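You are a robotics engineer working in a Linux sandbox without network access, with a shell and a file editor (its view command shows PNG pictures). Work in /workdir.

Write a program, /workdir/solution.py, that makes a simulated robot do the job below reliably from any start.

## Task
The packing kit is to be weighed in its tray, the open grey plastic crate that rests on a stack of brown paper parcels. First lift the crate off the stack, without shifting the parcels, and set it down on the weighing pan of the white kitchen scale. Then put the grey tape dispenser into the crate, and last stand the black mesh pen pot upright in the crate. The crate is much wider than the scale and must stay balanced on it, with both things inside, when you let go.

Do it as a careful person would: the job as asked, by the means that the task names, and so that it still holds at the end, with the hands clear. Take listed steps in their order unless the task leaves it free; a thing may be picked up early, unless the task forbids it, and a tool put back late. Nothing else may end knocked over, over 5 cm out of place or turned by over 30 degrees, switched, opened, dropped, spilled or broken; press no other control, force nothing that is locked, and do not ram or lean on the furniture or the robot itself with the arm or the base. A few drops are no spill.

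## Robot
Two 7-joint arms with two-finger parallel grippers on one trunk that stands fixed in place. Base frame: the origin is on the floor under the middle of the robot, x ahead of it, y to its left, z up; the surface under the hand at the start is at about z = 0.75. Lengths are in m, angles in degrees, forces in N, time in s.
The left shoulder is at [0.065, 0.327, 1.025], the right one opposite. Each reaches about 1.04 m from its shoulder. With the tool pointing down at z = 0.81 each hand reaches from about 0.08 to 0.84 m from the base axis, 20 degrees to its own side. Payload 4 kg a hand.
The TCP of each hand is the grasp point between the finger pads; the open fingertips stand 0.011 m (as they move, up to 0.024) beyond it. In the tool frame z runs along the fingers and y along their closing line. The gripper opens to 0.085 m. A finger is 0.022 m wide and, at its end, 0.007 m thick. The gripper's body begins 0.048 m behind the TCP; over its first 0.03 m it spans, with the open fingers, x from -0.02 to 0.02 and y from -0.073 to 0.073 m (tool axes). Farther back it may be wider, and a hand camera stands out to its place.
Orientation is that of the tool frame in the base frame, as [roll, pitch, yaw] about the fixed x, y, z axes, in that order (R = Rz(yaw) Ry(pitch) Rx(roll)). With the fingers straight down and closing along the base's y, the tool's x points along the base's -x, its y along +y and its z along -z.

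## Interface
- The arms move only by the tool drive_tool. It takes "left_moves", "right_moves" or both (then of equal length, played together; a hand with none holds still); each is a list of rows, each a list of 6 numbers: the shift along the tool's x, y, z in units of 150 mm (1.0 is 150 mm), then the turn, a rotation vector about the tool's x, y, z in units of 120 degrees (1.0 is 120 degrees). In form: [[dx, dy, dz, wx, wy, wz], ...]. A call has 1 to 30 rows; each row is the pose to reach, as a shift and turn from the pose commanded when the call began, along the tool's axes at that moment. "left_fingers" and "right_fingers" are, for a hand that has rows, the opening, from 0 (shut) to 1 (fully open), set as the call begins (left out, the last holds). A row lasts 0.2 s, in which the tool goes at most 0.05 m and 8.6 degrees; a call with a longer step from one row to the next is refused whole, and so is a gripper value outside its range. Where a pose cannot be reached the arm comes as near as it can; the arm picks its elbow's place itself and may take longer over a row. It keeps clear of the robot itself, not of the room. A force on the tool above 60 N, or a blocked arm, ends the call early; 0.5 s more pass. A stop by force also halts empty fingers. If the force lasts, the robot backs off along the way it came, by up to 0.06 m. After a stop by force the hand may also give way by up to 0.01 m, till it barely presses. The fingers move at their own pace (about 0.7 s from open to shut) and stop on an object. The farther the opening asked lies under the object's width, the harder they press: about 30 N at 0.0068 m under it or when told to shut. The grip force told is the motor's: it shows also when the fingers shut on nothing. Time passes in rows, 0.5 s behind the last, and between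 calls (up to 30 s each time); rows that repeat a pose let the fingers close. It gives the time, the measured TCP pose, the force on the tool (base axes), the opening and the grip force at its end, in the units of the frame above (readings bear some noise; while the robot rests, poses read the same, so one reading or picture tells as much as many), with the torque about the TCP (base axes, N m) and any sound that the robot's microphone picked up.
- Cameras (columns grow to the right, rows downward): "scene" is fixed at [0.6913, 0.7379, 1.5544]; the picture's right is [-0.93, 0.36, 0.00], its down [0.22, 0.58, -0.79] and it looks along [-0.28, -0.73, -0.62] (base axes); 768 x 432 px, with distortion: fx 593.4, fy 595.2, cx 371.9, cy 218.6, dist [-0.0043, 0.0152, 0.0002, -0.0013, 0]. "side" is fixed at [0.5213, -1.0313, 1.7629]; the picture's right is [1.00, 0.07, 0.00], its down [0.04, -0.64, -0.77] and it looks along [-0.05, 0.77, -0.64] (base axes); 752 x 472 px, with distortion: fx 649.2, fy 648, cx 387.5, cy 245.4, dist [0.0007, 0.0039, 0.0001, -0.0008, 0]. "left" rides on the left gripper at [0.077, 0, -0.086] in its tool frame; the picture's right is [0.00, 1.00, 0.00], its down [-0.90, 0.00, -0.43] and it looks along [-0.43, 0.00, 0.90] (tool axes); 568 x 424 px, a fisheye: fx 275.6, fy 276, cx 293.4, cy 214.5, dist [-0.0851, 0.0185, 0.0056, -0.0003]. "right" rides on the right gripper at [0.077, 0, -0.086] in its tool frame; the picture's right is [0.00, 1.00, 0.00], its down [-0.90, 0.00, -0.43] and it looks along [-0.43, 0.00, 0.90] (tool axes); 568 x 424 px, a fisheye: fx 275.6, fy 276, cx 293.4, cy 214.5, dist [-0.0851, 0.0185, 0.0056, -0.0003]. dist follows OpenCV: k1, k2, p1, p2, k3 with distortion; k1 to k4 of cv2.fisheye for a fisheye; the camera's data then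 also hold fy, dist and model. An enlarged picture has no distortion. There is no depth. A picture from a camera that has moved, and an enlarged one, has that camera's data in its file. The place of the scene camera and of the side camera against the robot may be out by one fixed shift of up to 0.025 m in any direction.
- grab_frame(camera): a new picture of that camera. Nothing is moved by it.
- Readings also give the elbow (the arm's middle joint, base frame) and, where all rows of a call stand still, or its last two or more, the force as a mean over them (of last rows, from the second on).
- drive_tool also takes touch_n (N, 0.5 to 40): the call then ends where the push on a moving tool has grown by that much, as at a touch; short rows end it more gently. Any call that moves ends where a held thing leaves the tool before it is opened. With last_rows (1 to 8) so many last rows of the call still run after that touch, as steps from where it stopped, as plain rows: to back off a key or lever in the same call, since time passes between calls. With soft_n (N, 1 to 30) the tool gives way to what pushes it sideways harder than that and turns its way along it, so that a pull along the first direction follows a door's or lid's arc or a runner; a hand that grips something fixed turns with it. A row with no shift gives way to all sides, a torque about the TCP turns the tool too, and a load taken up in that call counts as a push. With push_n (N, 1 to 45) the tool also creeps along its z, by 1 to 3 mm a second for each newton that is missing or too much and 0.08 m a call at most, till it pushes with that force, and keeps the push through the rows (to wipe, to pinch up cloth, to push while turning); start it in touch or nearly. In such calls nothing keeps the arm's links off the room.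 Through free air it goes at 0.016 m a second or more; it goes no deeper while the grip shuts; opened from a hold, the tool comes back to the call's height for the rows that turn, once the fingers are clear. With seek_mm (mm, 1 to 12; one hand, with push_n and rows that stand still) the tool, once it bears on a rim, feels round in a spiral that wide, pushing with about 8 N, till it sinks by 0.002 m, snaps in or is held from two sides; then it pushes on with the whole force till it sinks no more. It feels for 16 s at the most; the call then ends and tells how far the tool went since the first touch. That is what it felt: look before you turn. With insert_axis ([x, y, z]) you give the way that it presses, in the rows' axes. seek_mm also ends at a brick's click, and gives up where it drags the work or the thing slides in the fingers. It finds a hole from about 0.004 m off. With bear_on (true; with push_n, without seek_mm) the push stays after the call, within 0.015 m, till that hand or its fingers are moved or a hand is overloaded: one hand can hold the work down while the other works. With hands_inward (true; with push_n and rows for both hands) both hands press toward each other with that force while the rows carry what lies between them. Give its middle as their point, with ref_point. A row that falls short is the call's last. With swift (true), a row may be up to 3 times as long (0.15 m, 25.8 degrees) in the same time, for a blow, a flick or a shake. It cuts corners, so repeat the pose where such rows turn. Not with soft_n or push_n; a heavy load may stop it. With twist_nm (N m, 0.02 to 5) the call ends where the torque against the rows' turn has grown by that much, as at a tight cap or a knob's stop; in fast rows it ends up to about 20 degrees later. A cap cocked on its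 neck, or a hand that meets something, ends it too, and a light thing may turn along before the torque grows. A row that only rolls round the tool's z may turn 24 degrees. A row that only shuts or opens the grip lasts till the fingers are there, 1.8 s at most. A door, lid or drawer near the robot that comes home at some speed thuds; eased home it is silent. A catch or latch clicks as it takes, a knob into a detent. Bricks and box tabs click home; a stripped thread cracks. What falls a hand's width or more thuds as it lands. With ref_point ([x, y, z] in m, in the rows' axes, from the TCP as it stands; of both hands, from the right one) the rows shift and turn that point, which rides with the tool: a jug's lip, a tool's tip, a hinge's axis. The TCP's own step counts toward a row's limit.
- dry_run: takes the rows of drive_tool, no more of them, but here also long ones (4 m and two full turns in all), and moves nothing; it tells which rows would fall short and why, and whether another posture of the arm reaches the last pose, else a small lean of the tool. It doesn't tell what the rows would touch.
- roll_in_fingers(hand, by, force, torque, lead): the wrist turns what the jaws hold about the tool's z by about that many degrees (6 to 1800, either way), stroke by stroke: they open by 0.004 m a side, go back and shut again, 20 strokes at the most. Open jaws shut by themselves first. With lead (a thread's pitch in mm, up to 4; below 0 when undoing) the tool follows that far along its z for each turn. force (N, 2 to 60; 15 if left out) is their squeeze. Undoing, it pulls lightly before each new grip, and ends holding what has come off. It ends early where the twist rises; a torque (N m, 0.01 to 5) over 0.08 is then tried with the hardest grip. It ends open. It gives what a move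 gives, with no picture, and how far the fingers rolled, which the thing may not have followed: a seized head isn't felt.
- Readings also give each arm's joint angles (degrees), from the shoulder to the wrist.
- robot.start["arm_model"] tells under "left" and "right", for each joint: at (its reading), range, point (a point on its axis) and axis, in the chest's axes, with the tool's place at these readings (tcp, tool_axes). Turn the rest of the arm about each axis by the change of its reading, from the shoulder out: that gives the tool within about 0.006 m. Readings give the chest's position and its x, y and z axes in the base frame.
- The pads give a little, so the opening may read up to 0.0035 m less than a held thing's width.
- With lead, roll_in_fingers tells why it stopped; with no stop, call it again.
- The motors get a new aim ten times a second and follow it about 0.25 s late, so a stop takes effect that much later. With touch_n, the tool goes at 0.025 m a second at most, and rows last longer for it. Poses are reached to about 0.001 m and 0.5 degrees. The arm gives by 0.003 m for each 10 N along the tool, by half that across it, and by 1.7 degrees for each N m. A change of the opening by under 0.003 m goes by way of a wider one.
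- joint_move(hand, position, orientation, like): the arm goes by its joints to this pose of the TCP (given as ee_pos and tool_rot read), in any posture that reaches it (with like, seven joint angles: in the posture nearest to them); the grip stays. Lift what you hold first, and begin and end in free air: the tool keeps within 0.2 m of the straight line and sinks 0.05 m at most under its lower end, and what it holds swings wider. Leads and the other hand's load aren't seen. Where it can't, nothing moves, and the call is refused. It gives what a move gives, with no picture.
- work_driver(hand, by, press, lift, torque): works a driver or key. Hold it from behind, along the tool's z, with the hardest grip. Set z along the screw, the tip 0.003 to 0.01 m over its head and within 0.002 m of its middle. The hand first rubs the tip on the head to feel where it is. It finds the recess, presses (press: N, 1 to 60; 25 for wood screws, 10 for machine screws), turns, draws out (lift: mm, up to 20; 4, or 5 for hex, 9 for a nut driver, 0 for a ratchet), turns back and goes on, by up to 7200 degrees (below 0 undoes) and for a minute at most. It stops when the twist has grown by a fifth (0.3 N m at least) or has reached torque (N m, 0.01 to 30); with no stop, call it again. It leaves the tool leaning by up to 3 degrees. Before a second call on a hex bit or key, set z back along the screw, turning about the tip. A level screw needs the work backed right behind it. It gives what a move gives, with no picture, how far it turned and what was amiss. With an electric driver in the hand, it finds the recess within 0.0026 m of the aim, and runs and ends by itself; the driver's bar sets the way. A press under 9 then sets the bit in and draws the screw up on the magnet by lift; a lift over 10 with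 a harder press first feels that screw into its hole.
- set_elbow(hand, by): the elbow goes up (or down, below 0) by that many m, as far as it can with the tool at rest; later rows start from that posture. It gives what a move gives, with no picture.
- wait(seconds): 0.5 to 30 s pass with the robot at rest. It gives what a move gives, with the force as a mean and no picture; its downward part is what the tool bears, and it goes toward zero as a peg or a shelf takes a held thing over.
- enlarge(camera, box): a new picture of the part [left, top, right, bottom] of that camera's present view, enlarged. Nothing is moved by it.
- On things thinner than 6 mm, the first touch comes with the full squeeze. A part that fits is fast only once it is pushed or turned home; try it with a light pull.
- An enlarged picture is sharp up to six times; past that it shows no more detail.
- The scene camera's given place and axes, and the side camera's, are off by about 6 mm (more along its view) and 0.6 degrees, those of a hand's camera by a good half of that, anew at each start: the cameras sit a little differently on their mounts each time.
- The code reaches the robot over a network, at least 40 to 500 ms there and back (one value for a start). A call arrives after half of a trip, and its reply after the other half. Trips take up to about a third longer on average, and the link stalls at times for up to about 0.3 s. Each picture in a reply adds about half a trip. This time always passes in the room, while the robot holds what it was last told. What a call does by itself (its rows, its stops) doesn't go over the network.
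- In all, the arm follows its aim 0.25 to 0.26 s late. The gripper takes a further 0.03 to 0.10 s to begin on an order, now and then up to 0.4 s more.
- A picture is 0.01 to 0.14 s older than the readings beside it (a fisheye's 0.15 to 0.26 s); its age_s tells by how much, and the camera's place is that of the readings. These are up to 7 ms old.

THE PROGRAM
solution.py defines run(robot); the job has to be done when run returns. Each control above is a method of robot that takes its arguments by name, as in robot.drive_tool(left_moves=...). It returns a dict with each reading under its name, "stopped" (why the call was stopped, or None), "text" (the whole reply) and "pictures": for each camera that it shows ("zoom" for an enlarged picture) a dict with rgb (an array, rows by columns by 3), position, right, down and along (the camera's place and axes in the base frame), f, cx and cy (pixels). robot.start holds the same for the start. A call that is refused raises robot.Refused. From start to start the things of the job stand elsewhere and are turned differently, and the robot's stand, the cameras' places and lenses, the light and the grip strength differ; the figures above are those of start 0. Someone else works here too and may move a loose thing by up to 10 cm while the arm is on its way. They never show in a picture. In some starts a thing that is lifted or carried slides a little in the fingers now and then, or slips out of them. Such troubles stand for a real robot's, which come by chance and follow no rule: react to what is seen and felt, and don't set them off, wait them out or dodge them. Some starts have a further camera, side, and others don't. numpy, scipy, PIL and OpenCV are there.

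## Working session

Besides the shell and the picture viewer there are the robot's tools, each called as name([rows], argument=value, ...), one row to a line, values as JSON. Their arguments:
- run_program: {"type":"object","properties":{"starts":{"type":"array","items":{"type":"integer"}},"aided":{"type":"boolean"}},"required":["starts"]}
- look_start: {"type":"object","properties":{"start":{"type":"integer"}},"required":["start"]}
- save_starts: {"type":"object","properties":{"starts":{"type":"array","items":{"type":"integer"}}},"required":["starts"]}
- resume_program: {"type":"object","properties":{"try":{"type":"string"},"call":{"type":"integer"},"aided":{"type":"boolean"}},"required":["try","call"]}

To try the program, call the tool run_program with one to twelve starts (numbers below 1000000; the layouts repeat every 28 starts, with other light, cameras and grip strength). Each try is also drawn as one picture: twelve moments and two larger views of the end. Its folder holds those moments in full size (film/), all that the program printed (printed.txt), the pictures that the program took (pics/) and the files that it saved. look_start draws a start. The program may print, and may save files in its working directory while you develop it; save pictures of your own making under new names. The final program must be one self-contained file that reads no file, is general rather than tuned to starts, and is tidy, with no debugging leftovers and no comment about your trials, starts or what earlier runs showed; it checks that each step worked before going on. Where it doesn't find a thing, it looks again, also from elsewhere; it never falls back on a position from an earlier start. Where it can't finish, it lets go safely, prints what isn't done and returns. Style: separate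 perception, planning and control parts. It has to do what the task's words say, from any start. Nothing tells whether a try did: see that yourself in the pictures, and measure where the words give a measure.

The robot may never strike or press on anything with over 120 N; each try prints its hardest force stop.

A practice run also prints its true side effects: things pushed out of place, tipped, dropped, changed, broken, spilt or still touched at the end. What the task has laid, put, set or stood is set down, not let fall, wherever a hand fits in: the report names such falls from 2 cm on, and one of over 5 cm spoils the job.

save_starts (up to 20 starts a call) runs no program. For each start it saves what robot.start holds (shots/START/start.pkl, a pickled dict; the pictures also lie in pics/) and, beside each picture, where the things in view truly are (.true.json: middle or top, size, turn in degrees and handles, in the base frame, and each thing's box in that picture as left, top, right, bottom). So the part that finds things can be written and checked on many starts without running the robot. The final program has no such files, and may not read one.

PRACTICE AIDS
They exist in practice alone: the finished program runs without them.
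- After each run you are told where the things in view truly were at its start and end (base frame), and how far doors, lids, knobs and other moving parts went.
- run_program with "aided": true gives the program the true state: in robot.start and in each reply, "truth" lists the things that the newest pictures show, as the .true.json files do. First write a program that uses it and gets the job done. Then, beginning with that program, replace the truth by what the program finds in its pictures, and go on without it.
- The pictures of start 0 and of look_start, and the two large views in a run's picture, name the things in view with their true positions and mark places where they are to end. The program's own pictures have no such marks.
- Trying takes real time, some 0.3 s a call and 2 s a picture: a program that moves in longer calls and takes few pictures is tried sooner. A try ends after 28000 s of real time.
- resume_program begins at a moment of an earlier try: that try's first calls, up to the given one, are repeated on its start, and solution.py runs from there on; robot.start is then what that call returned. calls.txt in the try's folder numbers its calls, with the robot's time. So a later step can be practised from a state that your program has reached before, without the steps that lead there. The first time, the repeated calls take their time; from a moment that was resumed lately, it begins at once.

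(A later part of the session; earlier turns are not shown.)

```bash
# ======================================================================================

class Slip(Setback):
    """A held thing has left the fingers."""


class Body:
    """Drives the two hands along paths of tool poses and keeps their latest readings."""

    ROWS_A_CALL = 28
    SETTLING_ROWS = 2

    def __init__(self, robot):
        self.robot = robot
        self.readings = robot.start

    def tool(self, hand):
        rotation = Rotation.from_euler("xyz", self.readings[f"{hand}_tool_rot"], degrees=True)
        return pose(self.readings[f"{hand}_ee_pos"], rotation.as_matrix())

    def opening(self, hand):
        return self.readings[f"{hand}_width"]

    def joints(self, hand):
        return np.array(self.readings[f"{hand}_joint angles"])

    def _rows(self, hand, path):
        relative = np.linalg.inv(self.tool(hand)) @ np.asarray(path)
        turns = Rotation.from_matrix(relative[:, :3, :3]).as_rotvec(degrees=True)
        for index in range(1, len(turns)):
            if np.linalg.norm(turns[index] - turns[index - 1]) > 180.0:
                turns[index] -= 360.0 * unit(turns[index])
        return np.hstack([relative[:, :3, 3] / 0.15, turns / 120.0]).tolist()

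    def _act(self, control, **arguments):
        """Makes one call and tells whether it ended at the touch that was asked for."""
        try:
            self.readings = control(**arguments)
        except self.robot.Refused as refusal:
            raise Setback(f"a move was refused: {refusal}") from refusal
        stopped = self.readings["stopped"]
        if stopped and "left the tool" in stopped:
            raise Slip("the held thing slipped out of the fingers")
        if stopped and "as much as was asked" not in stopped:
            raise Setback(f"a move was stopped: {stopped}")
        return bool(stopped)

    def follow(self, paths, touch=None):
        """Plays the hands' paths together. With touch (N), tells whether a touch ended them early."""
        count = max(len(path) for path in paths.values())
        guard = {"touch_n": touch} if touch else {}
        for first in range(0, count, self.ROWS_A_CALL):
            last = first + self.ROWS_A_CALL
            steps = np.arange(first, last if last < count else count + self.SETTLING_ROWS)
            parts = {hand: path.take(steps, axis=0, mode="clip") for hand, path in paths.items()}
            moves = {f"{hand}_moves": self._rows(hand, part) for hand, part in parts.items()}
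            if self._act(self.robot.drive_tool, **moves, **guard):
                return True
            for hand, part in parts.items():
                if distance(self.tool(hand), part[-1]) > 0.008:
                    raise Setback(f"the {hand} hand fell short of its path")
        return False

    def can_follow(self, *stages):
        """Whether the robot says that the hands can follow the paths of one stage after another."""
        picks = {hand: [] for hand in stages[0]}
        for paths in stages:
            count = max(len(path) for path in paths.values())
            steps = np.unique(np.linspace(count - 1, 0, 30 // len(stages)).round().astype(int))
            for hand, path in paths.items():
                picks[hand].extend(path.take(steps, axis=0, mode="clip"))
        try:
            reply = self.robot.dry_run(**{f"{hand}_moves": self._rows(hand, poses) for hand, poses in picks.items()})
        except self.robot.Refused:
            return False
        return "fall short" not in reply["text"]

    def change_posture(self, hand, joints):
        """Takes the arm to the posture nearest these joint angles; the hand ends where it is."""
        self._act(self.robot.joint_move, hand=hand, position=self.readings[f"{hand}_ee_pos"],
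                  orientation=self.readings[f"{hand}_tool_rot"], like=joints.tolist())

    def set_fingers(self, hands, opening):
        """Opens the fingers to a width; at zero they shut with their full force."""
        if opening and all(abs(self.opening(hand) - opening) < 0.003 for hand in hands):
            return
        arguments = {}
        for hand in hands:
            arguments[f"{hand}_moves"] = [[0.0] * 6] * 5
            arguments[f"{hand}_fingers"] = min(opening / FULL_OPENING, 1.0)
        self._act(self.robot.drive_tool, **arguments)

    def weigh(self, hands):
        """The steady load that these hands bear on average; below zero where they press down."""
        self._act(self.robot.wait, seconds=0.5)
        return -np.mean([self.readings[f"{hand}_mean force"][2] for hand in hands])


class Pilot:
    """Moves the empty hands about, clear of the things and of each other."""

    def __init__(self, body, arms, eyes, scene):
        self.body, self.arms, self.eyes, self.scene = body, arms, eyes, scene

    def solids_round(self, hand, without=()):
        return [*self.scene.solids(without), hand_solid(self.body.tool(OTHER[hand]))]

    def way_to(self, hand, goal, opening):
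        """A way for the empty hand that meets nothing, or None."""
        return self.arms[hand].route(self.body.tool(hand), goal, hand_balls(opening), self.solids_round(hand), FREE)

    def go_to_first(self, hand, goals):
        """Takes the hand to the first of the goals that it can get to."""
        for goal in goals[:12]:
            way = self.way_to(hand, goal, self.body.opening(hand))
            if way is not None and self.body.can_follow({hand: way}):
                self.body.follow({hand: way})
                return
        raise Stuck(f"the {hand} hand finds no free way")

    def go_straight(self, goals, step, touch=None):
        return self.body.follow({hand: self.arms[hand].line(self.body.tool(hand), goal, step)
                                 for hand, goal in goals.items()}, touch)

    def unwind(self, hand):
        """Gives an arm whose joints have wound up its usual posture back. The hand must be high in free air."""
        usual = self.arms[hand].usual_joints(self.body.tool(hand))
        if np.abs(self.body.joints(hand) - usual)[::2].max() > 70.0:
            with suppress(Setback):
                self.body.change_posture(hand, usual)

    def rest(self, hand):
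        """Takes the hand out of the way; or, if the arm is too wound up for that, part of the way."""
        rest, tool = self.arms[hand].rest, self.body.tool(hand)
        if distance(tool, rest) > 0.02:
            part_ways = [pose(rest[:3, 3] + share * (tool - rest)[:3, 3] * (0.5, 1.0, 0.0), tool[:3, :3])
                         for share in (0.0, 0.5, 1.0)]
            self.go_to_first(hand, [rest, *part_ways])
            self.unwind(hand)

    def look_at(self, point, hand=None, eyes_used=(), turned_by=0.0):
        """Takes a picture round a point with the given hand, or else with the one on its side."""
        if hand is None:
            hand = "left" if point[1] > 0.0 else "right"
            self.rest(OTHER[hand])
        arm, tool = self.arms[hand], self.body.tool(hand)
        lookouts = arm.lookouts(tool, point, self.solids_round(hand), obstacles(self.scene.things), eyes_used)
        self.go_to_first(hand, lookouts[np.abs(arm.heading(lookouts) - arm.heading(tool)) >= turned_by])
        self.body.set_fingers([hand], FULL_OPENING)
        return self.eyes.look(hand)


class Porter:
    """Takes a thing with one hand or both, carries it and sets it down."""

    RETAKES_ALLOWED = 4

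    def __init__(self, pilot):
        self.pilot, self.body, self.eyes, self.scene = pilot, pilot.body, pilot.eyes, pilot.scene
        self.held = None        # the thing in the fingers
        self.grasps = {}        # for each hand on it, the tool in the thing's frame

    # ---- Taking ----

    def take(self, kind, grasps, ways):
        """Goes along the ways to just over a thing, sees that all is still as planned, and grips it."""
        self.body.set_fingers(list(grasps), HANDLING[kind].opening)
        self.body.follow(ways)
        views = {hand: self.eyes.look(hand) for hand in grasps}
        self.scene.confirm(next(iter(views.values())), kind)
        if kind == "crate":
            self.scene.glance(views["right"], ("scale", *LOOSE))
        self.grip(kind, grasps)

    def grip(self, kind, grasps):
        """Reaches down from just over a thing, looks once more and shuts the fingers."""
        handling, frame, hands = HANDLING[kind], self.scene.things[kind], list(grasps)
        waiting = {hand: frame @ grasp @ handling.back_off for hand, grasp in grasps.items()}
        self.pilot.go_straight(waiting, CAREFUL)
        try:
            if self.pilot.go_straight({hand: frame @ grasp for hand, grasp in grasps.items()}, GUARDED, touch=5.0):
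                raise Setback(f"a finger met something on its way to the {kind}")
            if not is_still_there(self.eyes.look(hands[0]), kind, self.scene.things):
                raise Setback(f"the {kind} isn't between the fingers")
            self.body.set_fingers(hands, 0.0)
            if self.holding(kind, hands) != hands:
                raise Setback(f"the fingers got no proper hold on the {kind}")
        except Setback:
            self.body.set_fingers(hands, handling.opening)
            self.pilot.go_straight(waiting, CAREFUL)
            raise
        self.held = kind
        self.grasps.update({hand: np.linalg.inv(frame) @ self.body.tool(hand) for hand in hands})

    def holding(self, kind, hands):
        """Those of the hands whose fingers are as far apart as they are on this thing."""
        least, most = HANDLING[kind].widths
        return [hand for hand in hands if least <= self.body.opening(hand) <= most]

    def retake_crate(self, hand):
        """Takes hold again with the hand that has lost the crate, while the other one keeps its wall up."""
        print(f"The crate has slipped from the {hand} hand, which takes hold again.")
        things, keeper = self.scene.things, OTHER[hand]
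        self.open_and_back_off([hand], HANDLING["crate"].opening)
        del self.grasps[hand]
        sighting = best_of([recognise(self.eyes.look(side), "crate", things, things["crate"], 0.08, fallen=True)
                            for side in HANDS])
        if sighting is None:
            raise Slip("it isn't seen how the crate hangs")
        crate = things["crate"] = sighting.frame
        squared = pose(self.body.tool(keeper)[:3, 3], (crate @ self.grasps[keeper])[:3, :3])
        self.pilot.go_straight({keeper: squared}, GUARDED)
        self.grasps[keeper] = np.linalg.inv(crate) @ self.body.tool(keeper)
        self.grip("crate", {hand: wall_grasps(self.pilot.arms[hand], crate, crate)[0]})

    # ---- Carrying ----

    def held_pose(self):
        hand, grasp = next(iter(self.grasps.items()))
        return self.body.tool(hand) @ np.linalg.inv(grasp)

    def carry(self, frames, touch=None):
        """Takes the held thing through these poses. With touch (N), tells whether a touch ended that early."""
        try:
            touched = self.body.follow({hand: frames @ grasp for hand, grasp in self.grasps.items()}, touch)
        finally:
            self.scene.things[self.held] = self.held_pose()
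        if len(self.holding(self.held, self.grasps)) < len(self.grasps):
            raise Slip(f"the fingers have lost their hold on the {self.held}")
        return touched

    def carry_straight(self, goal, step):
        self.carry(thing_line(self.held_pose(), goal, step))

    def laden_way(self, hand, kind, grasp, start, spot):
        """The tool's way with a loose thing in the fingers to over a spot, above the crate's rim; or None."""
        load = OUTLINES[kind].copy()
        load[:, :3] = local(grasp, load[:, :3])
        balls = np.vstack([hand_balls(HANDLING[kind].opening), load])
        return self.pilot.arms[hand].route(start, shifted(spot, 0.125 * Z) @ grasp, balls,
                                           self.pilot.solids_round(hand, without=(kind,)), LADEN)

    def bring_thing(self, goal):
        (hand, grasp), = self.grasps.items()
        way = self.laden_way(hand, self.held, grasp, self.body.tool(hand), goal)
        if way is None:
            raise Setback(f"there is no free way for the {self.held}")
        self.carry(way @ np.linalg.inv(grasp))

    def regard_crate(self):
        """Sees how the crate hangs in the fingers, in which it may have slid, and that the scale is still there."""
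        view = self.eyes.look("right")
        sighting = track(view, "crate", self.scene.things, held=True)
        if sighting is not None:
            self.scene.things["crate"] = sighting.frame
            self.grasps = {hand: np.linalg.inv(sighting.frame) @ self.body.tool(hand) for hand in HANDS}
        self.scene.glance(view, ["scale"])

    def bring_crate(self, goal):
        """Lifts the crate clear and carries it over its goal, with a look before each stretch."""
        start = lifted(self.held_pose())
        self.carry_straight(start, GUARDED)
        for share, step in ((0.5, LADEN), (1.0, LADEN), (1.0, CAREFUL)):
            self.regard_crate()
            self.carry_straight(part_way(start, over(goal, start[2, 3]), share), step)

    # ---- Setting down ----

    def lower(self, goal):
        """Lowers the held thing toward a goal, and tells whether something has taken its weight."""
        for _ in range(4):
            here = self.held_pose()
            close = over(goal, min(here[2, 3], goal[2, 3] + 0.025))
            path = [*thing_line(here, close, GUARDED), *thing_line(close, shifted(goal, -0.015 * Z), CREEPING)]
            if not self.carry(np.array(path), HANDLING[self.held].touch):
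                break
            for _ in range(4):
                load = self.body.weigh(self.grasps)
                if load < 0.5:
                    return True
                self.carry_straight(shifted(self.held_pose(), -(0.0005 + 0.0003 * load) * Z), CREEPING)
        return False

    def set_down(self, goal):
        """Brings the held thing to a goal, and lets go once it rests there."""
        kind = self.held
        for _ in range(2):
            (self.bring_crate if kind == "crate" else self.bring_thing)(goal)
            above = self.held_pose()
            if self.lower(goal) and self.held_pose()[2, 3] - goal[2, 3] < HANDLING[kind].leeway:
                self.let_go(list(self.grasps))
                self.scene.things[kind] = goal
                self.scene.dropped.discard(kind)
                return
            self.carry_straight(above, CAREFUL)
        raise Blocked(f"the {kind} didn't come to rest where it should")

    def deliver(self, goal, home):
        """Sets the held thing down at its goal; failing that, back at its home."""
        for _ in range(self.RETAKES_ALLOWED):
            try:
                self.set_down(goal)
                return
            except Slip:
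                holding = self.holding(self.held, self.grasps)
                if self.held != "crate" or len(holding) != 1:
                    raise
                self.retake_crate(OTHER[holding[0]])
            except Setback:
                if self.held:
                    self.set_down(home)
                raise
        raise Slip("the crate keeps slipping")

    def open_and_back_off(self, hands, opening):
        self.body.set_fingers(hands, opening)
        back_off = WALL_BACK_OFF if self.held == "crate" else BACK_OFF
        self.pilot.go_straight({hand: self.body.tool(hand) @ back_off for hand in hands}, CAREFUL)

    def let_go(self, hands):
        try:
            self.open_and_back_off(hands, min(max(map(self.body.opening, hands)) + 0.02, FULL_OPENING))
        finally:
            self.held, self.grasps = None, {}

    def abandon(self):
        """Leaves the hands empty after a setback. What they still hold is lowered first, till it rests."""
        if self.held is None:
            return
        kind, hands = self.held, list(self.grasps)
        self.grasps = {hand: self.grasps[hand] for hand in self.holding(kind, hands)}
        if self.grasps:
            with suppress(Setback):
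                self.lower(shifted(self.held_pose(), -0.3 * Z))
        self.scene.dropped.add(kind)
        self.scene.lose(kind)
        self.let_go(hands)


E
cat > dev/p5_job.py <<'E'
# ======================================================================================
# The job
# ======================================================================================

class Job:
    """Does whichever step is next till all is seen to be done."""

    STEPS_ALLOWED = 24

    def __init__(self, robot):
        self.body, self.scene = Body(robot), Scene()
        self.things = self.scene.things
        self.eyes = Eyes(robot, self.body)
        self.arms = {hand: Arm(hand, robot.start) for hand in HANDS}
        self.pilot = Pilot(self.body, self.arms, self.eyes, self.scene)
        self.porter = Porter(self.pilot)

    # ---- Looking ----

    def find(self, kind, views=(), looks=14):
        """Finds a thing in the given views, or else by looking from one place after another."""
        views = list(views)
        if self.scene.spot(kind, views):
            return
        last = self.scene.lost.get(kind, self.things.get("crate" if kind == "stack" else "scale"))
        near = self.body.tool("right")[:3, 3] if last is None else last[:3, 3]
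        for count in range(looks):
            if kind in self.scene.lost and count < 2:
                point = np.array([*near[:2], support_height(self.things, near) + 0.05])
            else:
                point = next_place_to_search(views, obstacles(self.things), near)
            views.append(self.pilot.look_at(point, eyes_used=[view.eye for view in views]))
            if self.scene.spot(kind, views[-1:]):
                return
        raise Setback(f"the {kind} is nowhere to be seen")

    def survey(self):
        """Finds everything, and on the way the errors of the cameras' mounts."""
        for hand in HANDS:
            self.pilot.unwind(hand)
        for kind in ("crate", "scale"):
            self.find(kind, self.eyes.views)
        for hand, kind in (("right", "scale"), ("left", "crate")):
            self.pilot.look_at(place(self.things[kind], 0.03 * Z), hand, turned_by=80.0)
        self.find("stack", self.eyes.views)
        landmarks = {kind: levelled(kind, self.things[kind]) for kind in ("crate", "stack", "scale")}
        self.things.update(self.eyes.calibrate(landmarks))
        self.things["crate"] = right_way_round(self.eyes.views, self.things)
        with suppress(Setback):
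            self.find("fan", self.eyes.views, looks=4)
        for kind in LOOSE:
            self.find(kind, self.eyes.views)
        self.scene.surveyed = True

    def inspect(self):
        """Looks at the crate on the scale, at the button beside it, and at what is in it."""
        self.pilot.rest("left")
        view = self.pilot.look_at(place(self.things["scale"], BUTTON_MIDDLE * (1.2, 0.0, 1.2)), "right")
        for kind in ("crate", "scale"):
            self.scene.confirm(view, kind)
        for kind in self.packed():
            if not self.scene.shows(view, kind):
                view = self.pilot.look_at(place(self.things[kind], 0.02 * Z), "right")
            self.scene.confirm(view, kind)

    def packed(self):
        return [kind for kind in LOOSE if {kind, "crate"} <= set(self.things) and is_in_crate(self.things, kind)]

    # ---- The crate ----

    def move_crate(self):
        berth = plan_berth(self.things)
        for kind in LOOSE:
            if is_in_the_way(self.arms.values(), self.things, kind, berth):
                self.set_aside(kind, berth)
                return
        home = level_pose(*place(self.things["stack"], STACK_SIZE * Z), yaw_of(self.things["crate"]))
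        self.porter.take("crate", *self.choose_wall_grasps(berth))
        for kind in self.packed():
            self.scene.lose(kind)
        self.porter.deliver(berth, home)
        self.inspect()

    def choose_wall_grasps(self, berth):
        """A grasp for each hand by which the arms can take the crate all the way, and the ways there."""
        crate, handling = self.things["crate"], HANDLING["crate"]
        start = lifted(crate)
        stations = np.array([crate, *thing_line(start, over(berth, start[2, 3]), 0.1), berth])
        lefts, rights = (wall_grasps(self.arms[hand], crate, berth)[:4] for hand in HANDS)
        for left, right in sorted(np.ndindex(len(lefts), len(rights)), key=sum):
            grasps = {"left": lefts[left], "right": rights[right]}
            ways = {hand: self.arms[hand].route(self.body.tool(hand), crate @ grasp @ handling.back_off,
                                                hand_balls(handling.opening), self.scene.solids(), FREE)
                    for hand, grasp in grasps.items()}
            if (all(way is not None for way in ways.values())
                    and self.body.can_follow(ways, {hand: stations @ grasp for hand, grasp in grasps.items()})):
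                return grasps, ways
        raise Stuck("the hands can't reach the crate")

    # ---- The dispenser and the pot ----

    def set_aside(self, kind, berth):
        """Moves a thing out of the crate's way onto bare table; the black pot stays on ground that shows it."""
        print(f"The {kind} is in the crate's way and is set aside first.")
        for anchor in ["pot" if kind == "pot" else "scale"] * 3 + ["scale"]:
            bare = BareTable(self.eyes.views, self.things, anchor)
            if self.transfer(kind, spots_on_table(self.things, kind, berth, bare), [footprint(berth)]):
                return
            solids = [*obstacles(self.things), footprint(berth)]
            self.pilot.look_at(next_place_to_search(self.eyes.views, solids, self.things[kind][:3, 3]))
        raise Stuck(f"there is no place to set the {kind} aside")

    def pack(self, kind):
        if not self.transfer(kind, spots_in_crate(self.things, kind)):
            raise Stuck(f"there is no way to get the {kind} into the crate")

    def transfer(self, kind, spots, kept_free=()):
        """Takes a loose thing to the best of the spots that it can get to. Tells whether there was one."""
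        handling, tools = HANDLING[kind], {hand: self.body.tool(hand) for hand in HANDS}
        for plan in plan_transfers(self.arms.values(), tools, self.things, kind, spots, kept_free)[:8]:
            hand = plan.arm.hand
            self.pilot.rest(OTHER[hand])
            taking, setting = self.things[kind] @ plan.grasp, plan.spot @ plan.grasp
            way = self.pilot.way_to(hand, taking @ handling.back_off, handling.opening)
            onward = self.porter.laden_way(hand, kind, plan.grasp, taking, plan.spot)
            if way is None or onward is None:
                continue
            if self.body.can_follow(*({hand: np.array(leg)} for leg in (way, [taking], onward, [setting]))):
                self.porter.take(kind, {hand: plan.grasp}, {hand: way})
                self.porter.deliver(plan.spot, home=self.things[kind])
                self.scene.confirm(self.eyes.look(hand), kind)
                return True
        return False

    # ---- The whole ----

    def undone(self):
        """The things that aren't known to have been set down where they belong, in the task's order."""
        done = set(self.packed())
        if {"crate", "scale"} <= set(self.things) and crate_is_on_pan(self.things):
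            done.add("crate")
        return [kind for kind in ("crate", *LOOSE) if kind not in done or kind in self.scene.dropped]

    def next_step(self):
        """Does one step, and tells whether the job was then seen to be done."""
        self.porter.abandon()
        if not self.scene.surveyed:
            self.survey()
        for kind in list(self.scene.lost):
            self.find(kind)
        steps = self.undone()
        if not steps:
            self.inspect()
            return not self.undone()
        if steps[0] == "crate":
            self.move_crate()
        else:
            self.pack(steps[0])
        return False

    def withdraw(self):
        """Leaves both hands empty and clear of everything."""
        with suppress(Setback):
            self.porter.abandon()
        for hand in HANDS:
            with suppress(Setback):
                self.pilot.rest(hand)

    def work(self):
        for _ in range(self.STEPS_ALLOWED):
            try:
                if self.next_step():
                    return
            except Setback as setback:
                print(f"Setback: {setback}.")
                if isinstance(setback, Stuck):
                    self.withdraw()
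                if isinstance(setback, Blocked):
                    for kind in set(LOOSE) - {self.porter.held}:
                        self.scene.lose(kind)


def run(robot):
    job = Job(robot)
    try:
        job.work()
    finally:
        job.withdraw()
    wants = {"crate": "the crate isn't seen to be set down on the scale's pan",
             "dispenser": "the tape dispenser isn't seen to be set down in the crate",
             "pot": "the pen pot isn't seen to be stood upright in the crate"}
    left = [wants[kind] for kind in job.undone()]
    print("Not done: " + "; ".join(left) + "." if left else "Done: the kit stands in its crate on the scale.")
E
python3 - <<'E'
def edit(p, pairs):
    s=open(p).read()
    for a,b in pairs:
        assert s.count(a)==1,(p,a,s.count(a))
        s=s.replace(a,b)
    open(p,'w').write(s)
edit('/workdir/dev/p4_control.py',[('''class Body:''','''class Stuck(Setback):
    """An arm finds no way from where it is."""


class Blocked(Setback):
    """A held thing found no rest at its goal: something may have been moved there."""


class Body:''')])
edit('/workdir/dev/p3_planning.py',[('''def thing_line(start, goal, step):
    """A carried thing's poses, row by row, from one pose to another."""
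    change = np.concatenate([goal[:3, 3] - start[:3, 3], Rotation.from_matrix(goal[:3, :3] @ start[:3, :3].T).as_rotvec()])
    count = int(np.ceil(max(distance(start, goal) + 0.2 * np.linalg.norm(change[3:]), 1e-6) / step))
    return np.array([nudged(start, change * row / count) for row in range(1, count + 1)])
''','''def part_way(start, goal, share):
    turning = Rotation.from_matrix(goal[:3, :3] @ start[:3, :3].T).as_rotvec()
    return nudged(start, share * np.concatenate([goal[:3, 3] - start[:3, 3], turning]))


def thing_line(start, goal, step):
    """A carried thing's poses, row by row, from one pose to another."""
    count = int((distance(start, goal) + 0.0035 * angle_between(start, goal)) / step) + 1
    return np.array([part_way(start, goal, row / count) for row in range(1, count + 1)])
''')])
edit('/workdir/dev/p2_vision.py',[('''def right_way_round(views''','''def is_still_there(view, kind, things):
    """Whether a close view, in which fingers hide part of a thing, bears out its known pose."""
    sighting = fit(view, kind, things[kind], obstacles(things, without=(kind,)))
    return sighting.score >= 0.6 * SHAPES[kind].bar and displacement(kind, things[kind], sighting.frame) <= 0.01


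def right_way_round(views'''),
('''def level_attitudes(kind, others, about, radius, fallen):
    """Groups of attitudes in which a thing can rest on the surfaces near a pose."""
    shape = SHAPES[kind]
    heights = {TABLE_Z + STACK_SIZE[2], TABLE_Z + SCALE_SIZE[2]} if kind == "crate" else {TABLE_Z}
''','''def usual_heights(kind):
    return {TABLE_Z + STACK_SIZE[2], TABLE_Z + SCALE_SIZE[2]} if kind == "crate" else {TABLE_Z}


def levelled(kind, frame):
    """A roughly seen pose, set level at the nearest height at which such a thing stands."""
    return level_pose(*frame[:2, 3], min(usual_heights(kind), key=lambda z: abs(z - frame[2, 3])), yaw_of(frame))


def level_attitudes(kind, others, about, radius, fallen):
    """Groups of attitudes in which a thing can rest on the surfaces near a pose."""
    shape, heights = SHAPES[kind], usual_heights(kind)
''')])
edit('/workdir/dev/hook.py',[("""for _n in 'rest look_at spot_in find confirm survey inspect take set_down let_go move_crate bring_crate set_aside pack transfer bring_thing recover check_still_there'.split():
    if hasattr(Job, _n): _trace(Job, _n)
for _n in 'track recognise plan_berth is_in_the_way'.split(): _trace(None, _n)
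_trace(Body, 'can_follow');""","""for _c, _ns in ((Job, 'find survey inspect move_crate set_aside pack transfer withdraw'), (Scene, 'spot confirm'), (Pilot, 'rest look_at'),
                (Porter, 'take grip retake_crate bring_crate bring_thing lower set_down let_go'), (Body, 'change_posture weigh')):
    for _n in _ns.split(): _trace(_c, _n)
for _n in 'track recognise plan_berth is_in_the_way is_still_there right_way_round'.split(): _trace(None, _n)
_trace(Body, 'can_follow');"""),
("'is_in_the_way', 'spot_in', 'confirm')","'is_in_the_way', 'spot', 'confirm', 'weigh', 'is_still_there', 'right_way_round')"),
("if quiet and not (name == 'can_follow' and r):","if quiet and not (name == 'can_follow' and r) and not (name == 'track' and _state.get('cal')):"),
("        _state['depth'] += 1; t =","        if name == 'calibrate': _state['cal'] = 1\n        _state['depth'] += 1; t ="),
("        if name == 'calibrate': _log('MOUNTS'","        if name == 'calibrate': _state['cal'] = 0; _log('MOUNTS'"),
])
E
dev/build.sh dev; python3 -m pyflakes solution.py 2>&1 | head; python3 dev/t_survey.py 2>&1 | cut -c1-200
```

```text
1806 ../solution.py
python3.13: No module named pyflakes
008_start12 ['crate 0.95/0.49', 'scale 0.99/0.99', 'stack 0.88/0.17'] {'crate': '0,0,-0', 'scale': '-2,0,-0', 'stack': '-3,1,0'} [1.24 1.07] ('3,-1,-0', 0.81) 9s
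009_start0 ['crate 0.94/0.51', 'scale 0.99/0.99', 'stack 0.96/0.15'] {'crate': '1,1,-0', 'scale': '-2,0,-0', 'stack': '-2,1,0'} [1.43 1.13] ('-0,-1,-1', 0.76) 9s
009_start1 ['crate 0.93/0.45', 'scale 0.98/0.98', 'stack 0.93/0.15'] {'crate': '-1,1,0', 'scale': '-1,-1,0', 'stack': '-5,-2,1'} [1.23 1.12] ('1,1,0', 0.75) 9s
009_start13 ['crate 0.92/0.40', 'scale 0.98/0.98', 'stack 0.94/0.14'] {'crate': '0,1,0', 'scale': '-0,1,-0', 'stack': '-3,1,1'} [1.2  1.07] ('2,1,-0', 0.78) 10s
009_start14 ['crate 0.95/0.47', 'scale 0.99/0.99', 'stack 0.95/0.15'] {'crate': '-1,1,0', 'scale': '-0,-1,0', 'stack': '-5,-1,1'} [1.11 0.99] ('4,2,1', 0.81) 11s
009_start21 ['crate 0.88/0.28', 'scale 0.99/0.99', 'stack 0.93/0.21'] {'crate': '1,1,0', 'scale': '1,-2,0', 'stack': '-1,-0,0'} [1.06 0.95] ('5,-1,0', 0.81) 9s
009_start22 ['crate 0.93/0.45', 'scale 0.97/0.97', 'stack 0.94/0.14'] {'crate': '-0,-0,0', 'scale': '0,-1,1', 'stack': '-4,-2,1'} [1.09 0.88] ('8,1,-0', 0.8) 8s
009_start23 ['crate 0.94/0.48', 'scale 0.99/0.99'] {'crate': '-0,1,-0', 'scale': '-5,2,-1'} [1.56 1.43] ('2,-4,10', 0.82) 10s
009_start4 ['crate 0.90/0.35', 'scale 0.99/0.99', 'stack 0.95/0.15'] {'crate': '1,1,-0', 'scale': '-1,-0,-0', 'stack': '-2,1,0'} [1.1  1.01] ('1,-1,0', 0.78) 9s
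```

run_program(starts=[0,4,21,23], aided=true)

```text
start 0: the program ran to its end; ended at 1361 s after 369 calls; force stops 0; side effects: none; picture: runs/010_start0/film.png
truly, at the start (base frame, m): delivery crate middle [0.41, 0.25, 0.92], turned -90.0 degrees; kitchen scale pan top [0.458, -0.15, 0.768], turned -90.0 degrees; tape dispenser middle [0.324, -0.349, 0.786], turned 23.0 degrees; crate top [0.41, 0.25, 0.872], turned -90.0 degrees; pen pot middle [0.771, 0.115, 0.799], turned -28.0 degrees; wrapped pack of box blanks middle [0.41, 0.25, 0.832], turned -90.0 degrees; wrapped pack of box blanks middle [0.41, 0.25, 0.777], turned -90.0 degrees; kitchen scale tare button middle [0.354, -0.205, 0.769], slid to -0.0 (shut 0.0, open 0.002); kitchen scale middle [0.44, -0.15, 0.759], turned -90.0 degrees; top green box blank tuck flap middle [0.598, 0.313, 0.758], turned to -0.1 degrees (shut 90.0, open 0.0); green box blank tuck flap middle [0.595, 0.319, 0.754], turned to 0.0 degrees (shut 90.0, open 0.0)
truly, at the end (base frame, m): delivery crate middle [0.41, 0.25, 0.92], turned -90.0 degrees; kitchen scale pan top [0.458, -0.15, 0.768], turned -90.0 degrees; tape dispenser middle [0.324, -0.349, 0.786], turned 23.0 degrees; crate top [0.41, 0.25, 0.872], turned -90.0 degrees; pen pot middle [0.771, 0.115, 0.799], turned -28.0 degrees; ink pad middle [0.549, -0.555, 0.757], turned -90.0 degrees; marker pen middle [0.58, -0.67, 0.759], turned -2.0 degrees
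truly, parts that move: kitchen scale tare button slides from 0 (shut) to 2 (open) mm: -0 at the start, -0 to -0 on the way, -0 at the end; top green box blank tuck flap turns from 90 (shut) to 0 (open) degrees: -0.1 at the start, -0.1 to -0.1 on the way, -0.1 at the end; green box blank tuck flap turns from 90 (shut) to 0 (open) degrees: 0 at the start, 0 to 0 on the way, 0 at the end; desk fan vanes turns from 0 (shut) to 180 (open) degrees: -0 at the start, -0 to -0 on the way, -0 at the end; desk fan speed dial turns from 0 (shut) to 120 (open) degrees: 0 at the start, 0 to 0 on the way, 0 at the end; ink pad lid turns from 0 (shut) to 180 (open) degrees: 180 at the start, 180 to 180 on the way, 180 at the end; top green box blank lid turns from 90 (shut) to 0 (open) degrees: 0 at the start, 0 to 0 on the way, 0 at the end; top green box blank left dust flap turns from 90 (shut) to 0 (open) degrees: 0 at the start, 0 to 0 on the way, 0 at the end
 dispenser aside.
The dispenser is in the crate's way and is set aside first.
Setback: there is no place to set the dispenser aside.
The dispenser is in the crate's way and is set aside first.
Setback: there is no place to set the dispenser aside.
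The dispenser is in the crate's way and is set aside first.
Setback: there is no place to set the dispenser aside.
The dispenser is in the crate's way and is set aside first.
Setback: there is no place to set the dispenser aside.
The dispenser is in the crate's way and is set aside first.
Setback: there is no place to set the dispenser aside.
The dispenser is in the crate's way and is set aside first.
Setback: there is no place to set the dispenser aside.
The dispenser is in the crate's way and is set aside first.
Setback: there is no place to set the dispenser aside.
The dispenser is in the crate's way and is set aside first.
Setback: there is no place to set the dispenser aside.
The dispenser is in the crate's way and is set aside first.
Setback: there is no place to set the dispenser aside.
The dispenser is in the crate's way and is set aside first.
Setback: there is no place to set the dispenser aside.
The dispenser is in the crate's way and is set aside first.
Setback: there is no place to set the dispenser aside.
The dispenser is in the crate's way and is set aside first.
Setback: there is no place to set the dispenser aside.
The dispenser is in the crate's way and is set aside first.
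Setback: there is no place to set the dispenser aside.
The dispenser is in the crate's way and is set aside first.
Setback: there is no place to set the dispenser aside.
The dispenser is in the crate's way and is set aside first.
Setback: there is no place to set the dispenser aside.
The dispenser is in the crate's way and is set aside first.
Setback: there is no place to set the dispenser aside.
The dispenser is in the crate's way and is set aside first.
Setback: there is no place to set the dispenser aside.
The dispenser is in the crate's way and is set aside first.
Setback: there is no place to set the dispenser aside.
The dispenser is in the crate's way and is set aside first.
Setback: there is no place to set the dispenser aside.
The dispenser is in the crate's way and is set aside first.
Setback: there is no place to set the dispenser aside.
Not done: the crate isn't seen to be set down on the scale's pan; the tape dispenser isn't seen to be set down in the crate; the pen pot isn't seen to be stood upright in the crate.

start 4: the program ran to its end; ended at 294 s after 99 calls; force stops 0; side effects: none; picture: runs/010_start4/film.png
truly, at the start (base frame, m): delivery crate middle [0.46, 0.3, 0.92], turned -90.0 degrees; kitchen scale pan top [0.508, -0.1, 0.768], turned -90.0 degrees; tape dispenser middle [0.389, -0.372, 0.786], turned 14.0 degrees; crate top [0.46, 0.3, 0.872], turned -90.0 degrees; pen pot middle [0.673, 0.058, 0.799], turned -135.0 degrees; wrapped pack of box blanks middle [0.46, 0.3, 0.832], turned -90.0 degrees; kitchen scale tare button middle [0.404, -0.155, 0.769], slid to -0.0 (shut 0.0, open 0.002); kitchen scale middle [0.49, -0.1, 0.759], turned -90.0 degrees; wrapped pack of box blanks middle [0.46,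 0.3, 0.777], turned -90.0 degrees; desk fan vanes middle [0.843, -0.09, 1.015], turned to -0.0 degrees (shut 0.0, open 180.0); order card middle [0.6, -0.35, 0.75], turned -88.0 degrees
truly, at the end (base frame, m): delivery crate middle [0.56, -0.102, 0.828], turned -82.0 degrees; kitchen scale pan top [0.508, -0.1, 0.768], turned -90.0 degrees; tape dispenser middle [0.534, -0.134, 0.816], turned 15.0 degrees; crate top [0.56, -0.102, 0.78], turned -82.0 degrees; pen pot middle [0.509, -0.034, 0.829], turned -70.0 degrees; wrapped pack of box blanks middle [0.46, 0.3, 0.832], turned -90.0 degrees
truly, parts that move: kitchen scale tare button slides from 0 (shut) to 2 (open) mm: -0 at the start, -0 to -0 on the way, -0 at the end; desk fan vanes turns from 0 (shut) to 180 (open) degrees: -0 at the start, -0 to -0 on the way, -0 at the end; desk fan speed dial turns from 0 (shut) to 120 (open) degrees: 0 at the start, 0 to 0 on the way, 0 at the end; top green box blank tuck flap turns from 90 (shut) to 0 (open) degrees: -0.1 at the start, -0.1 to -0.1 on the way, -0.1 at the end; green box blank tuck flap turns from 90 (shut) to 0 (open) degrees: 0 at the start, 0 to 0 on the way, 0 at the end; top green box blank left dust flap turns from 90 (shut) to 0 (open) degrees: 0 at the start, 0 to 0 on the way, 0 at the end; top green box blank left back hook flap turns from 90 (shut) to 0 (open) degrees: -0 at the start, -0 to -0 on the way, -0 at the end; green box blank left back hook flap turns from 90 (shut) to 0 (open) degrees: -0 at the start, -0 to -0 on the way, -0 at the end
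The pot is in the crate's way and is set aside first.
Done: the kit stands in its crate on the scale.

start 21: the program ran to its end; ended at 278 s after 103 calls; force stops 0; side effects: none; picture: runs/010_start21/film.png
truly, at the start (base frame, m): delivery crate middle [0.51, 0.3, 0.92], turned -90.0 degrees; kitchen scale pan top [0.558, -0.1, 0.768], turned -90.0 degrees; tape dispenser middle [0.516, -0.539, 0.786], turned -101.0 degrees; crate top [0.51, 0.3, 0.872], turned -90.0 degrees; pen pot middle [0.776, 0.194, 0.799], turned 127.0 degrees; wrapped pack of box blanks middle [0.51, 0.3, 0.832], turned -90.0 degrees; kitchen scale tare button middle [0.454, -0.155, 0.769], slid to -0.0 (shut 0.0, open 0.002)
truly, at the end (base frame, m): delivery crate middle [0.612, -0.099, 0.828], turned -82.0 degrees; kitchen scale pan top [0.558, -0.1, 0.768], turned -90.0 degrees; tape dispenser middle [0.574, -0.133, 0.816], turned -105.0 degrees; crate top [0.612, -0.099, 0.78], turned -82.0 degrees; pen pot middle [0.53, -0.01, 0.829], turned 72.0 degrees; wrapped pack of box blanks middle [0.51, 0.3, 0.832], turned -90.0 degrees
truly, parts that move: kitchen scale tare button slides from 0 (shut) to 2 (open) mm: -0 at the start, -0 to -0 on the way, -0 at the end; desk fan vanes turns from 0 (shut) to 180 (open) degrees: -0 at the start, -0 to -0 on the way, -0 at the end; green box blank tuck flap turns from 90 (shut) to 0 (open) degrees: 0 at the start, 0 to 0 on the way, 0 at the end; green box blank tuck flap turns from 90 (shut) to 0 (open) degrees: -0 at the start, -0 to -0 on the way, 0 at the end; green box blank tuck flap turns from 90 (shut) to 0 (open) degrees: 0 at the start, 0 to 0 on the way, 0 at the end; top green box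 blank tuck flap turns from 90 (shut) to 0 (open) degrees: -0.1 at the start, -0.1 to -0.1 on the way, -0.1 at the end; green box blank right dust flap turns from 90 (shut) to 0 (open) degrees: -0 at the start, -0 to -0 on the way, -0 at the end; top green box blank right dust flap turns from 90 (shut) to 0 (open) degrees: -0 at the start, -0 to -0 on the way, -0 at the end
Setback: the crate isn't seen where it was.
Done: the kit stands in its crate on the scale.

start 23: the program ran to its end; ended at 550 s after 200 calls; force stops 0; side effects: none; picture: runs/010_start23/film.png
truly, at the start (base frame, m): delivery crate middle [0.46, 0.3, 0.92], turned -90.0 degrees; kitchen scale pan top [0.508, -0.1, 0.768], turned -90.0 degrees; tape dispenser middle [0.343, -0.526, 0.786], turned 79.0 degrees; crate top [0.46, 0.3, 0.872], turned -90.0 degrees; pen pot middle [0.823, 0.188, 0.799], turned 53.0 degrees; wrapped pack of box blanks middle [0.46, 0.3, 0.832], turned -90.0 degrees; wrapped pack of box blanks middle [0.46, 0.3, 0.777], turned -90.0 degrees; kitchen scale tare button middle [0.404, -0.155, 0.769], slid to -0.0 (shut 0.0, open 0.002); kitchen scale middle [0.49, -0.1, 0.759], turned -90.0 degrees
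truly, at the end (base frame, m): delivery crate middle [0.56, -0.1, 0.828], turned -82.0 degrees; kitchen scale pan top [0.508, -0.1, 0.768], turned -90.0 degrees; tape dispenser middle [0.52, -0.139, 0.816], turned 75.0 degrees; crate top [0.56, -0.1, 0.78], turned -82.0 degrees; pen pot middle [0.532, -0.013, 0.829], turned 10.0 degrees; wrapped pack of box blanks middle [0.46, 0.3, 0.832], turned -90.0 degrees
truly, parts that move: kitchen scale tare button slides from 0 (shut) to 2 (open) mm: -0 at the start, -0 to -0 on the way, -0 at the end; desk fan vanes turns from 0 (shut) to 180 (open) degrees: -0 at the start, -0 to -0 on the way, -0 at the end; desk fan speed dial turns from 0 (shut) to 120 (open) degrees: 0 at the start, 0 to 0 on the way, 0 at the end; top green box blank tuck flap turns from 90 (shut) to 0 (open) degrees: -0.1 at the start, -0.1 to -0.1 on the way, -0.1 at the end; green box blank tuck flap turns from 90 (shut) to 0 (open) degrees: 0 at the start, 0 to 0 on the way, 0 at the end; top green box blank lid turns from 90 (shut) to 0 (open) degrees: 0 at the start, 0 to 0 on the way, 0 at the end; top green box blank left dust flap turns from 90 (shut) to 0 (open) degrees: 0 at the start, 0 to 0 on the way, 0 at the end; top green box blank right dust flap turns from 90 (shut) to 0 (open) degrees: -0 at the start, -0 to -0 on the way, -0 at the end
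Setback: the stack is nowhere to be seen.
Done: the kit stands in its crate on the scale.
```

```bash
cd /workdir; sed -n 1,70p runs/010_start0/log.txt | cut -c1-190; echo; grep -v "recognise.*None" runs/010_start23/log.txt | sed -n 1,40p | cut -c1-170
```

```text
[  0    0.0]    TRUE delivery crate [0.41, 0.25, 0.92] -90.0 0
[  0    0.0]    TRUE kitchen scale pan [0.458, -0.15, 0.768] -90.0 None
[  0    0.0]    TRUE tape dispenser [0.324, -0.349, 0.786] 23.0 0
[  0    0.0]    TRUE pen pot [0.771, 0.115, 0.799] -28.0 0
[  0    0.0] survey 
[  0    0.0]  change_posture left
[  1    7.1]  find crate
[  1    7.1]    recognise <view left > crate (0.3737,0.2518,1.0942 y0.0 t0.0) 0.5000 -> <crate (0.4099,0.2475,0.8538 y0.0 t0.3) 0.94/0.51> 1.3s
[  1    7.1]    recognise <view right > crate (0.3528,-0.0840,1.1317 y0.0 t0.0) 0.5000 -> <crate (0.4061,0.2504,0.8560 y-0.1 t0.0) 0.93/0.43> 1.1s
[  1    7.1]   spot crate -> True 2.3s
[  1    7.1]  find scale
[  1    7.1]    recognise <view left > scale (0.3737,0.2518,1.0942 y0.0 t0.0) 0.5000 -> <scale (0.4390,-0.1526,0.7431 y-0.1 t0.3) 0.96/0.69> 
[  1    7.1]    recognise <view right > scale (0.3528,-0.0840,1.1317 y0.0 t0.0) 0.5000 -> <scale (0.4362,-0.1523,0.7422 y-0.3 t0.5) 0.99/0.99> 
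[  1    7.1]   spot scale -> True 1.4s
[  1    7.1]  look_at right
[  3   15.6]   look right
[  4   15.6]  look_at left
[  6   20.5]   look left
[  7   20.5]  find stack
[  7   20.5]    recognise <view left > stack (0.4099,0.2475,0.8538 y0.0 t0.3) 0.0400 -> None 
[  7   20.5]    recognise <view right > stack (0.4099,0.2475,0.8538 y0.0 t0.3) 0.0400 -> <stack (0.4036,0.2485,0.7431 y0.4 t0.4) 0.96/0.15> 
[  7   20.5]    recognise <view right 4> stack (0.4099,0.2475,0.8538 y0.0 t0.3) 0.0400 -> <stack (0.4034,0.2548,0.7399 y0.5 t0.6) 0.95/0.14> 
[  7   20.5]    recognise <view left 7> stack (0.4099,0.2475,0.8538 y0.0 t0.3) 0.0400 -> None 
[  7   20.5]   spot stack -> True 
[  7   20.5]  calibrate 
[  7   20.5]  MOUNTS {'left': ([4.6, 3.1, -5.0], [-0.12, -0.24, 0.25]), 'right': ([4.0, 7.8, -2.5], [0.28, -0.24, 0.05])}
[  7   20.5]  right_way_round  -> (0.4111,0.2510,0.8600 y-0.3 t0.0) 
[  7   20.5]  find fan
[  7   20.5]    recognise <view left > fan (0.3746,0.2557,1.1001 y0.0 t0.0) 0.5000 -> None 
[  7   20.5]    recognise <view right > fan (0.3581,-0.0807,1.1369 y0.0 t0.0) 0.5000 -> <fan (0.8279,-0.1414,0.7500 y-0.1 t0.0) 0.83/0.83> 
[  7   20.5]    recognise <view right 4> fan (0.4380,-0.1285,1.0509 y0.0 t0.0) 0.5000 -> <fan (0.8291,-0.1411,0.7500 y0.9 t0.0) 0.84/0.84> 
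[  7   20.5]    recognise <view left 7> fan (0.4078,0.2212,1.1642 y0.0 t0.0) 0.5000 -> None 
[  7   20.5]   spot fan -> True 1.6s
[  7   20.5]  find dispenser
[  7   20.5]    recognise <view left > dispenser (0.3746,0.2557,1.1001 y0.0 t0.0) 0.5000 -> None 4.5s
[  7   20.5]    recognise <view right > dispenser (0.3581,-0.0807,1.1369 y0.0 t0.0) 0.5000 -> <dispenser (0.3239,-0.3478,0.7500 y22.0 t0.0) 0.87/0.55> 4.3s
[  7   20.5]    recognise <view right 4> dispenser (0.4380,-0.1285,1.0509 y0.0 t0.0) 0.5000 -> <dispenser (0.3236,-0.3468,0.7500 y23.3 t0.0) 0.89/0.40> 4.3s
[  7   20.5]    recognise <view left 7> dispenser (0.4078,0.2212,1.1642 y0.0 t0.0) 0.5000 -> None 4.2s
[  7   20.5]   spot dispenser -> True 17.3s
[  7   20.5]  find pot
[  7   20.5]    recognise <view left > pot (0.3746,0.2557,1.1001 y0.0 t0.0) 0.5000 -> <pot (0.7715,0.1128,0.7500 y0.1 t0.0) 0.86/0.35> 1.8s
[  7   20.5]    recognise <view right > pot (0.3581,-0.0807,1.1369 y0.0 t0.0) 0.5000 -> <pot (0.7692,0.1140,0.7500 y0.0 t0.0) 0.90/0.26> 2.0s
[  7   20.5]    recognise <view right 4> pot (0.4380,-0.1285,1.0509 y0.0 t0.0) 0.5000 -> <pot (0.7727,0.1156,0.7500 y-0.3 t0.0) 0.84/0.27> 2.4s
[  7   20.5]    recognise <view left 7> pot (0.4078,0.2212,1.1642 y0.0 t0.0) 0.5000 -> <pot (0.7713,0.1141,0.7500 y0.1 t0.0) 0.79/0.40> 2.6s
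[  7   20.5]   spot pot -> True 8.8s
[  7   20.5] THINGS {'crate': '(0.4111,0.2510,0.8600 y-0.3 t0.0)', 'scale': '(0.4382,-0.1498,0.7500 y-0.2 t0.0)', 'stack': '(0.4076,0.2504,0.7500 y0.2 t0.0)', 'fan': '(0.8291,-0.1411,0.7500 
[  7   20.5] move_crate 
[  7   20.5]  plan_berth  -> (0.5102,-0.1501,0.7680 y8.0 t0.0) 
[  7   20.5]  is_in_the_way dispenser (0.5102,-0.1501,0.7680 y8.0 t0.0) -> True 
[  7   20.5]  set_aside dispenser (0.5102,-0.1501,0.7680 y8.0 t0.0)
[  7   20.5]   transfer dispenser
[  7   20.5]   look_at 
[  7   20.5]    rest left
[ 11   59.1]    look right
[ 12   59.1]   transfer dispenser
[ 12   59.1]   look_at 
[ 12   59.1]    rest left
[ 14   65.5]    look right
[ 15   65.5]   transfer dispenser
[ 15   65.5]   look_at 
[ 15   65.5]    rest left
[ 17   73.4]    look right
[ 18   73.4]   transfer dispenser
[ 18   73.4]   look_at 
[ 18   73.4]    rest right
[ 22   86.3]    look left
[ 23   86.3]  set_aside  RAISED Stuck('there is no place to set the dispenser aside')
[ 23   86.3] move_crate  RAISED Stuck('there is no place to set the dispenser aside')
[ 23   86.3] withdraw 
[ 23   86.3]  rest left

[  0    0.0]    TRUE delivery crate [0.46, 0.3, 0.92] -90.0 0
[  0    0.0]    TRUE kitchen scale pan [0.508, -0.1, 0.768] -90.0 None
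[  0    0.0]    TRUE tape dispenser [0.343, -0.526, 0.786] 79.0 0
[  0    0.0]    TRUE pen pot [0.823, 0.188, 0.799] 53.0 0
[  0    0.0] survey 
[  0    0.0]  find crate
[  0    0.0]    recognise <view left > crate (0.3820,0.2368,1.1008 y0.0 t0.0) 0.5000 -> <crate (0.4619,0.2988,0.8620 y0.3 t0.4) 0.94/0.48> 1.1s
[  0    0.0]    recognise <view right > crate (0.3476,-0.1071,1.1104 y0.0 t0.0) 0.5000 -> <crate (0.4527,0.3025,0.8660 y-0.6 t1.3) 0.92/0.25> 1.3s
[  0    0.0]   spot crate -> True 2.5s
[  0    0.0]  find scale
[  0    0.0]    recognise <view left > scale (0.3820,0.2368,1.1008 y0.0 t0.0) 0.5000 -> <scale (0.4928,-0.1010,0.7532 y-0.1 t0.7) 0.97/0.97> 
[  0    0.0]    recognise <view right > scale (0.3476,-0.1071,1.1104 y0.0 t0.0) 0.5000 -> <scale (0.4835,-0.1019,0.7555 y0.0 t0.2) 0.99/0.99> 
[  0    0.0]   spot scale -> True 1.6s
[  0    0.0]  look_at right
[  2    9.5]   look right
[  3    9.5]  look_at left
[  5   15.1]   look left
[  6   15.1]  find stack
[  6   15.1]   spot stack -> False 
[  6   15.1]   look_at 
[  6   15.1]    rest right
[ 10   25.9]    look left
[ 11   25.9]   spot stack -> False 
[ 11   25.9]   look_at 
[ 11   25.9]    rest right
[ 13   32.6]    look left
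[ 14   32.6]   spot stack -> False 
[ 14   32.6]   look_at 
[ 14   32.6]    rest right
[ 17   43.7]    look left
[ 18   43.7]   spot stack -> False 
[ 18   43.7]   look_at 
[ 18   43.7]    rest right
[ 20   47.9]    look left
[ 21   47.9]   spot stack -> False 
[ 21   47.9]   look_at 
[ 21   47.9]    rest right
[ 23   55.5]    look left
[ 24   55.5]   spot stack -> False 
[ 24   55.5]   look_at 
```

```bash
cd /workdir; grep -n -B14 -A12 "isn't seen where" runs/010_start21/log.txt | cut -c1-170 | head -60
```

```text
153-[ 84  209.2]  confirm <view right 84> dispenser -> None 1.3s
154-[ 84  209.2]   track <view right 84> pot -> <pot (0.5316,-0.0114,0.7800 y-65.0 t0.0) 0.73/0.33> 
155-[ 84  209.2]   recognise <view right 84> pot (0.5306,-0.0092,0.7800 y-64.6 t0.0) 0.1300 -> <pot (0.5341,-0.0108,0.7759 y-65.3 t0.0) 0.69/0.30> 
156-[ 84  209.2]  confirm <view right 84> pot -> None 
157-[ 84  209.2] THINGS {'crate': '(0.6136,-0.0989,0.7639 y8.5 t3.1)', 'scale': '(0.5409,-0.1014,0.7500 y0.2 t0.0)', 'stack': '(0.5076,0.2990,0.7500 y0.5 t0.0)', 'fan': '
158-[ 84  209.2] move_crate 
159-[ 84  209.2]  plan_berth  -> (0.6129,-0.1011,0.7680 y8.0 t0.0) 
160-[ 84  209.2]  is_in_the_way dispenser (0.6129,-0.1011,0.7680 y8.0 t0.0) -> False 
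161-[ 84  209.2]  is_in_the_way pot (0.6129,-0.1011,0.7680 y8.0 t0.0) -> False 
162-[ 85  209.2]  take crate
163-[ 87  221.0]   look left
164-[ 88  221.0]   look right
165-[ 89  221.0]    track <view left 88> crate -> None 
166-[ 89  221.0]    recognise <view left 88> crate (0.6136,-0.0989,0.7639 y8.5 t3.1) 0.1300 -> None 
167:[ 89  221.0]   confirm <view left 88> crate RAISED Setback("the crate isn't seen where it was")
168:[ 89  221.0]  take  RAISED Setback("the crate isn't seen where it was")
169:[ 89  221.0] move_crate  RAISED Setback("the crate isn't seen where it was")
170-[ 89  221.0] find crate
171-[ 89  221.0]  spot crate -> False 
172-[ 89  221.0]  look_at 
173-[ 89  221.0]   rest left
174-[ 94  233.6]   look right
175-[ 95  233.6]   recognise <view right 95> crate (0.5766,-0.1172,0.9746 y8.5 t0.0) 0.5000 -> <crate (0.6137,-0.1008,0.7680 y8.2 t0.0) 0.83/0.32> 1.6s
176-[ 95  233.6]   recognise <view right 95> crate (0.6136,-0.0989,0.7639 y8.5 t3.1) 0.2500 -> <crate (0.6137,-0.1008,0.7680 y8.2 t0.0) 0.83/0.32> 123.6s
177-[ 95  233.6]  spot crate -> True 125.3s
178-[ 95  233.6] inspect 
179-[ 95  233.6]  rest left
180-[ 95  233.6]  look_at right
181-[ 97  266.4]   look right
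```

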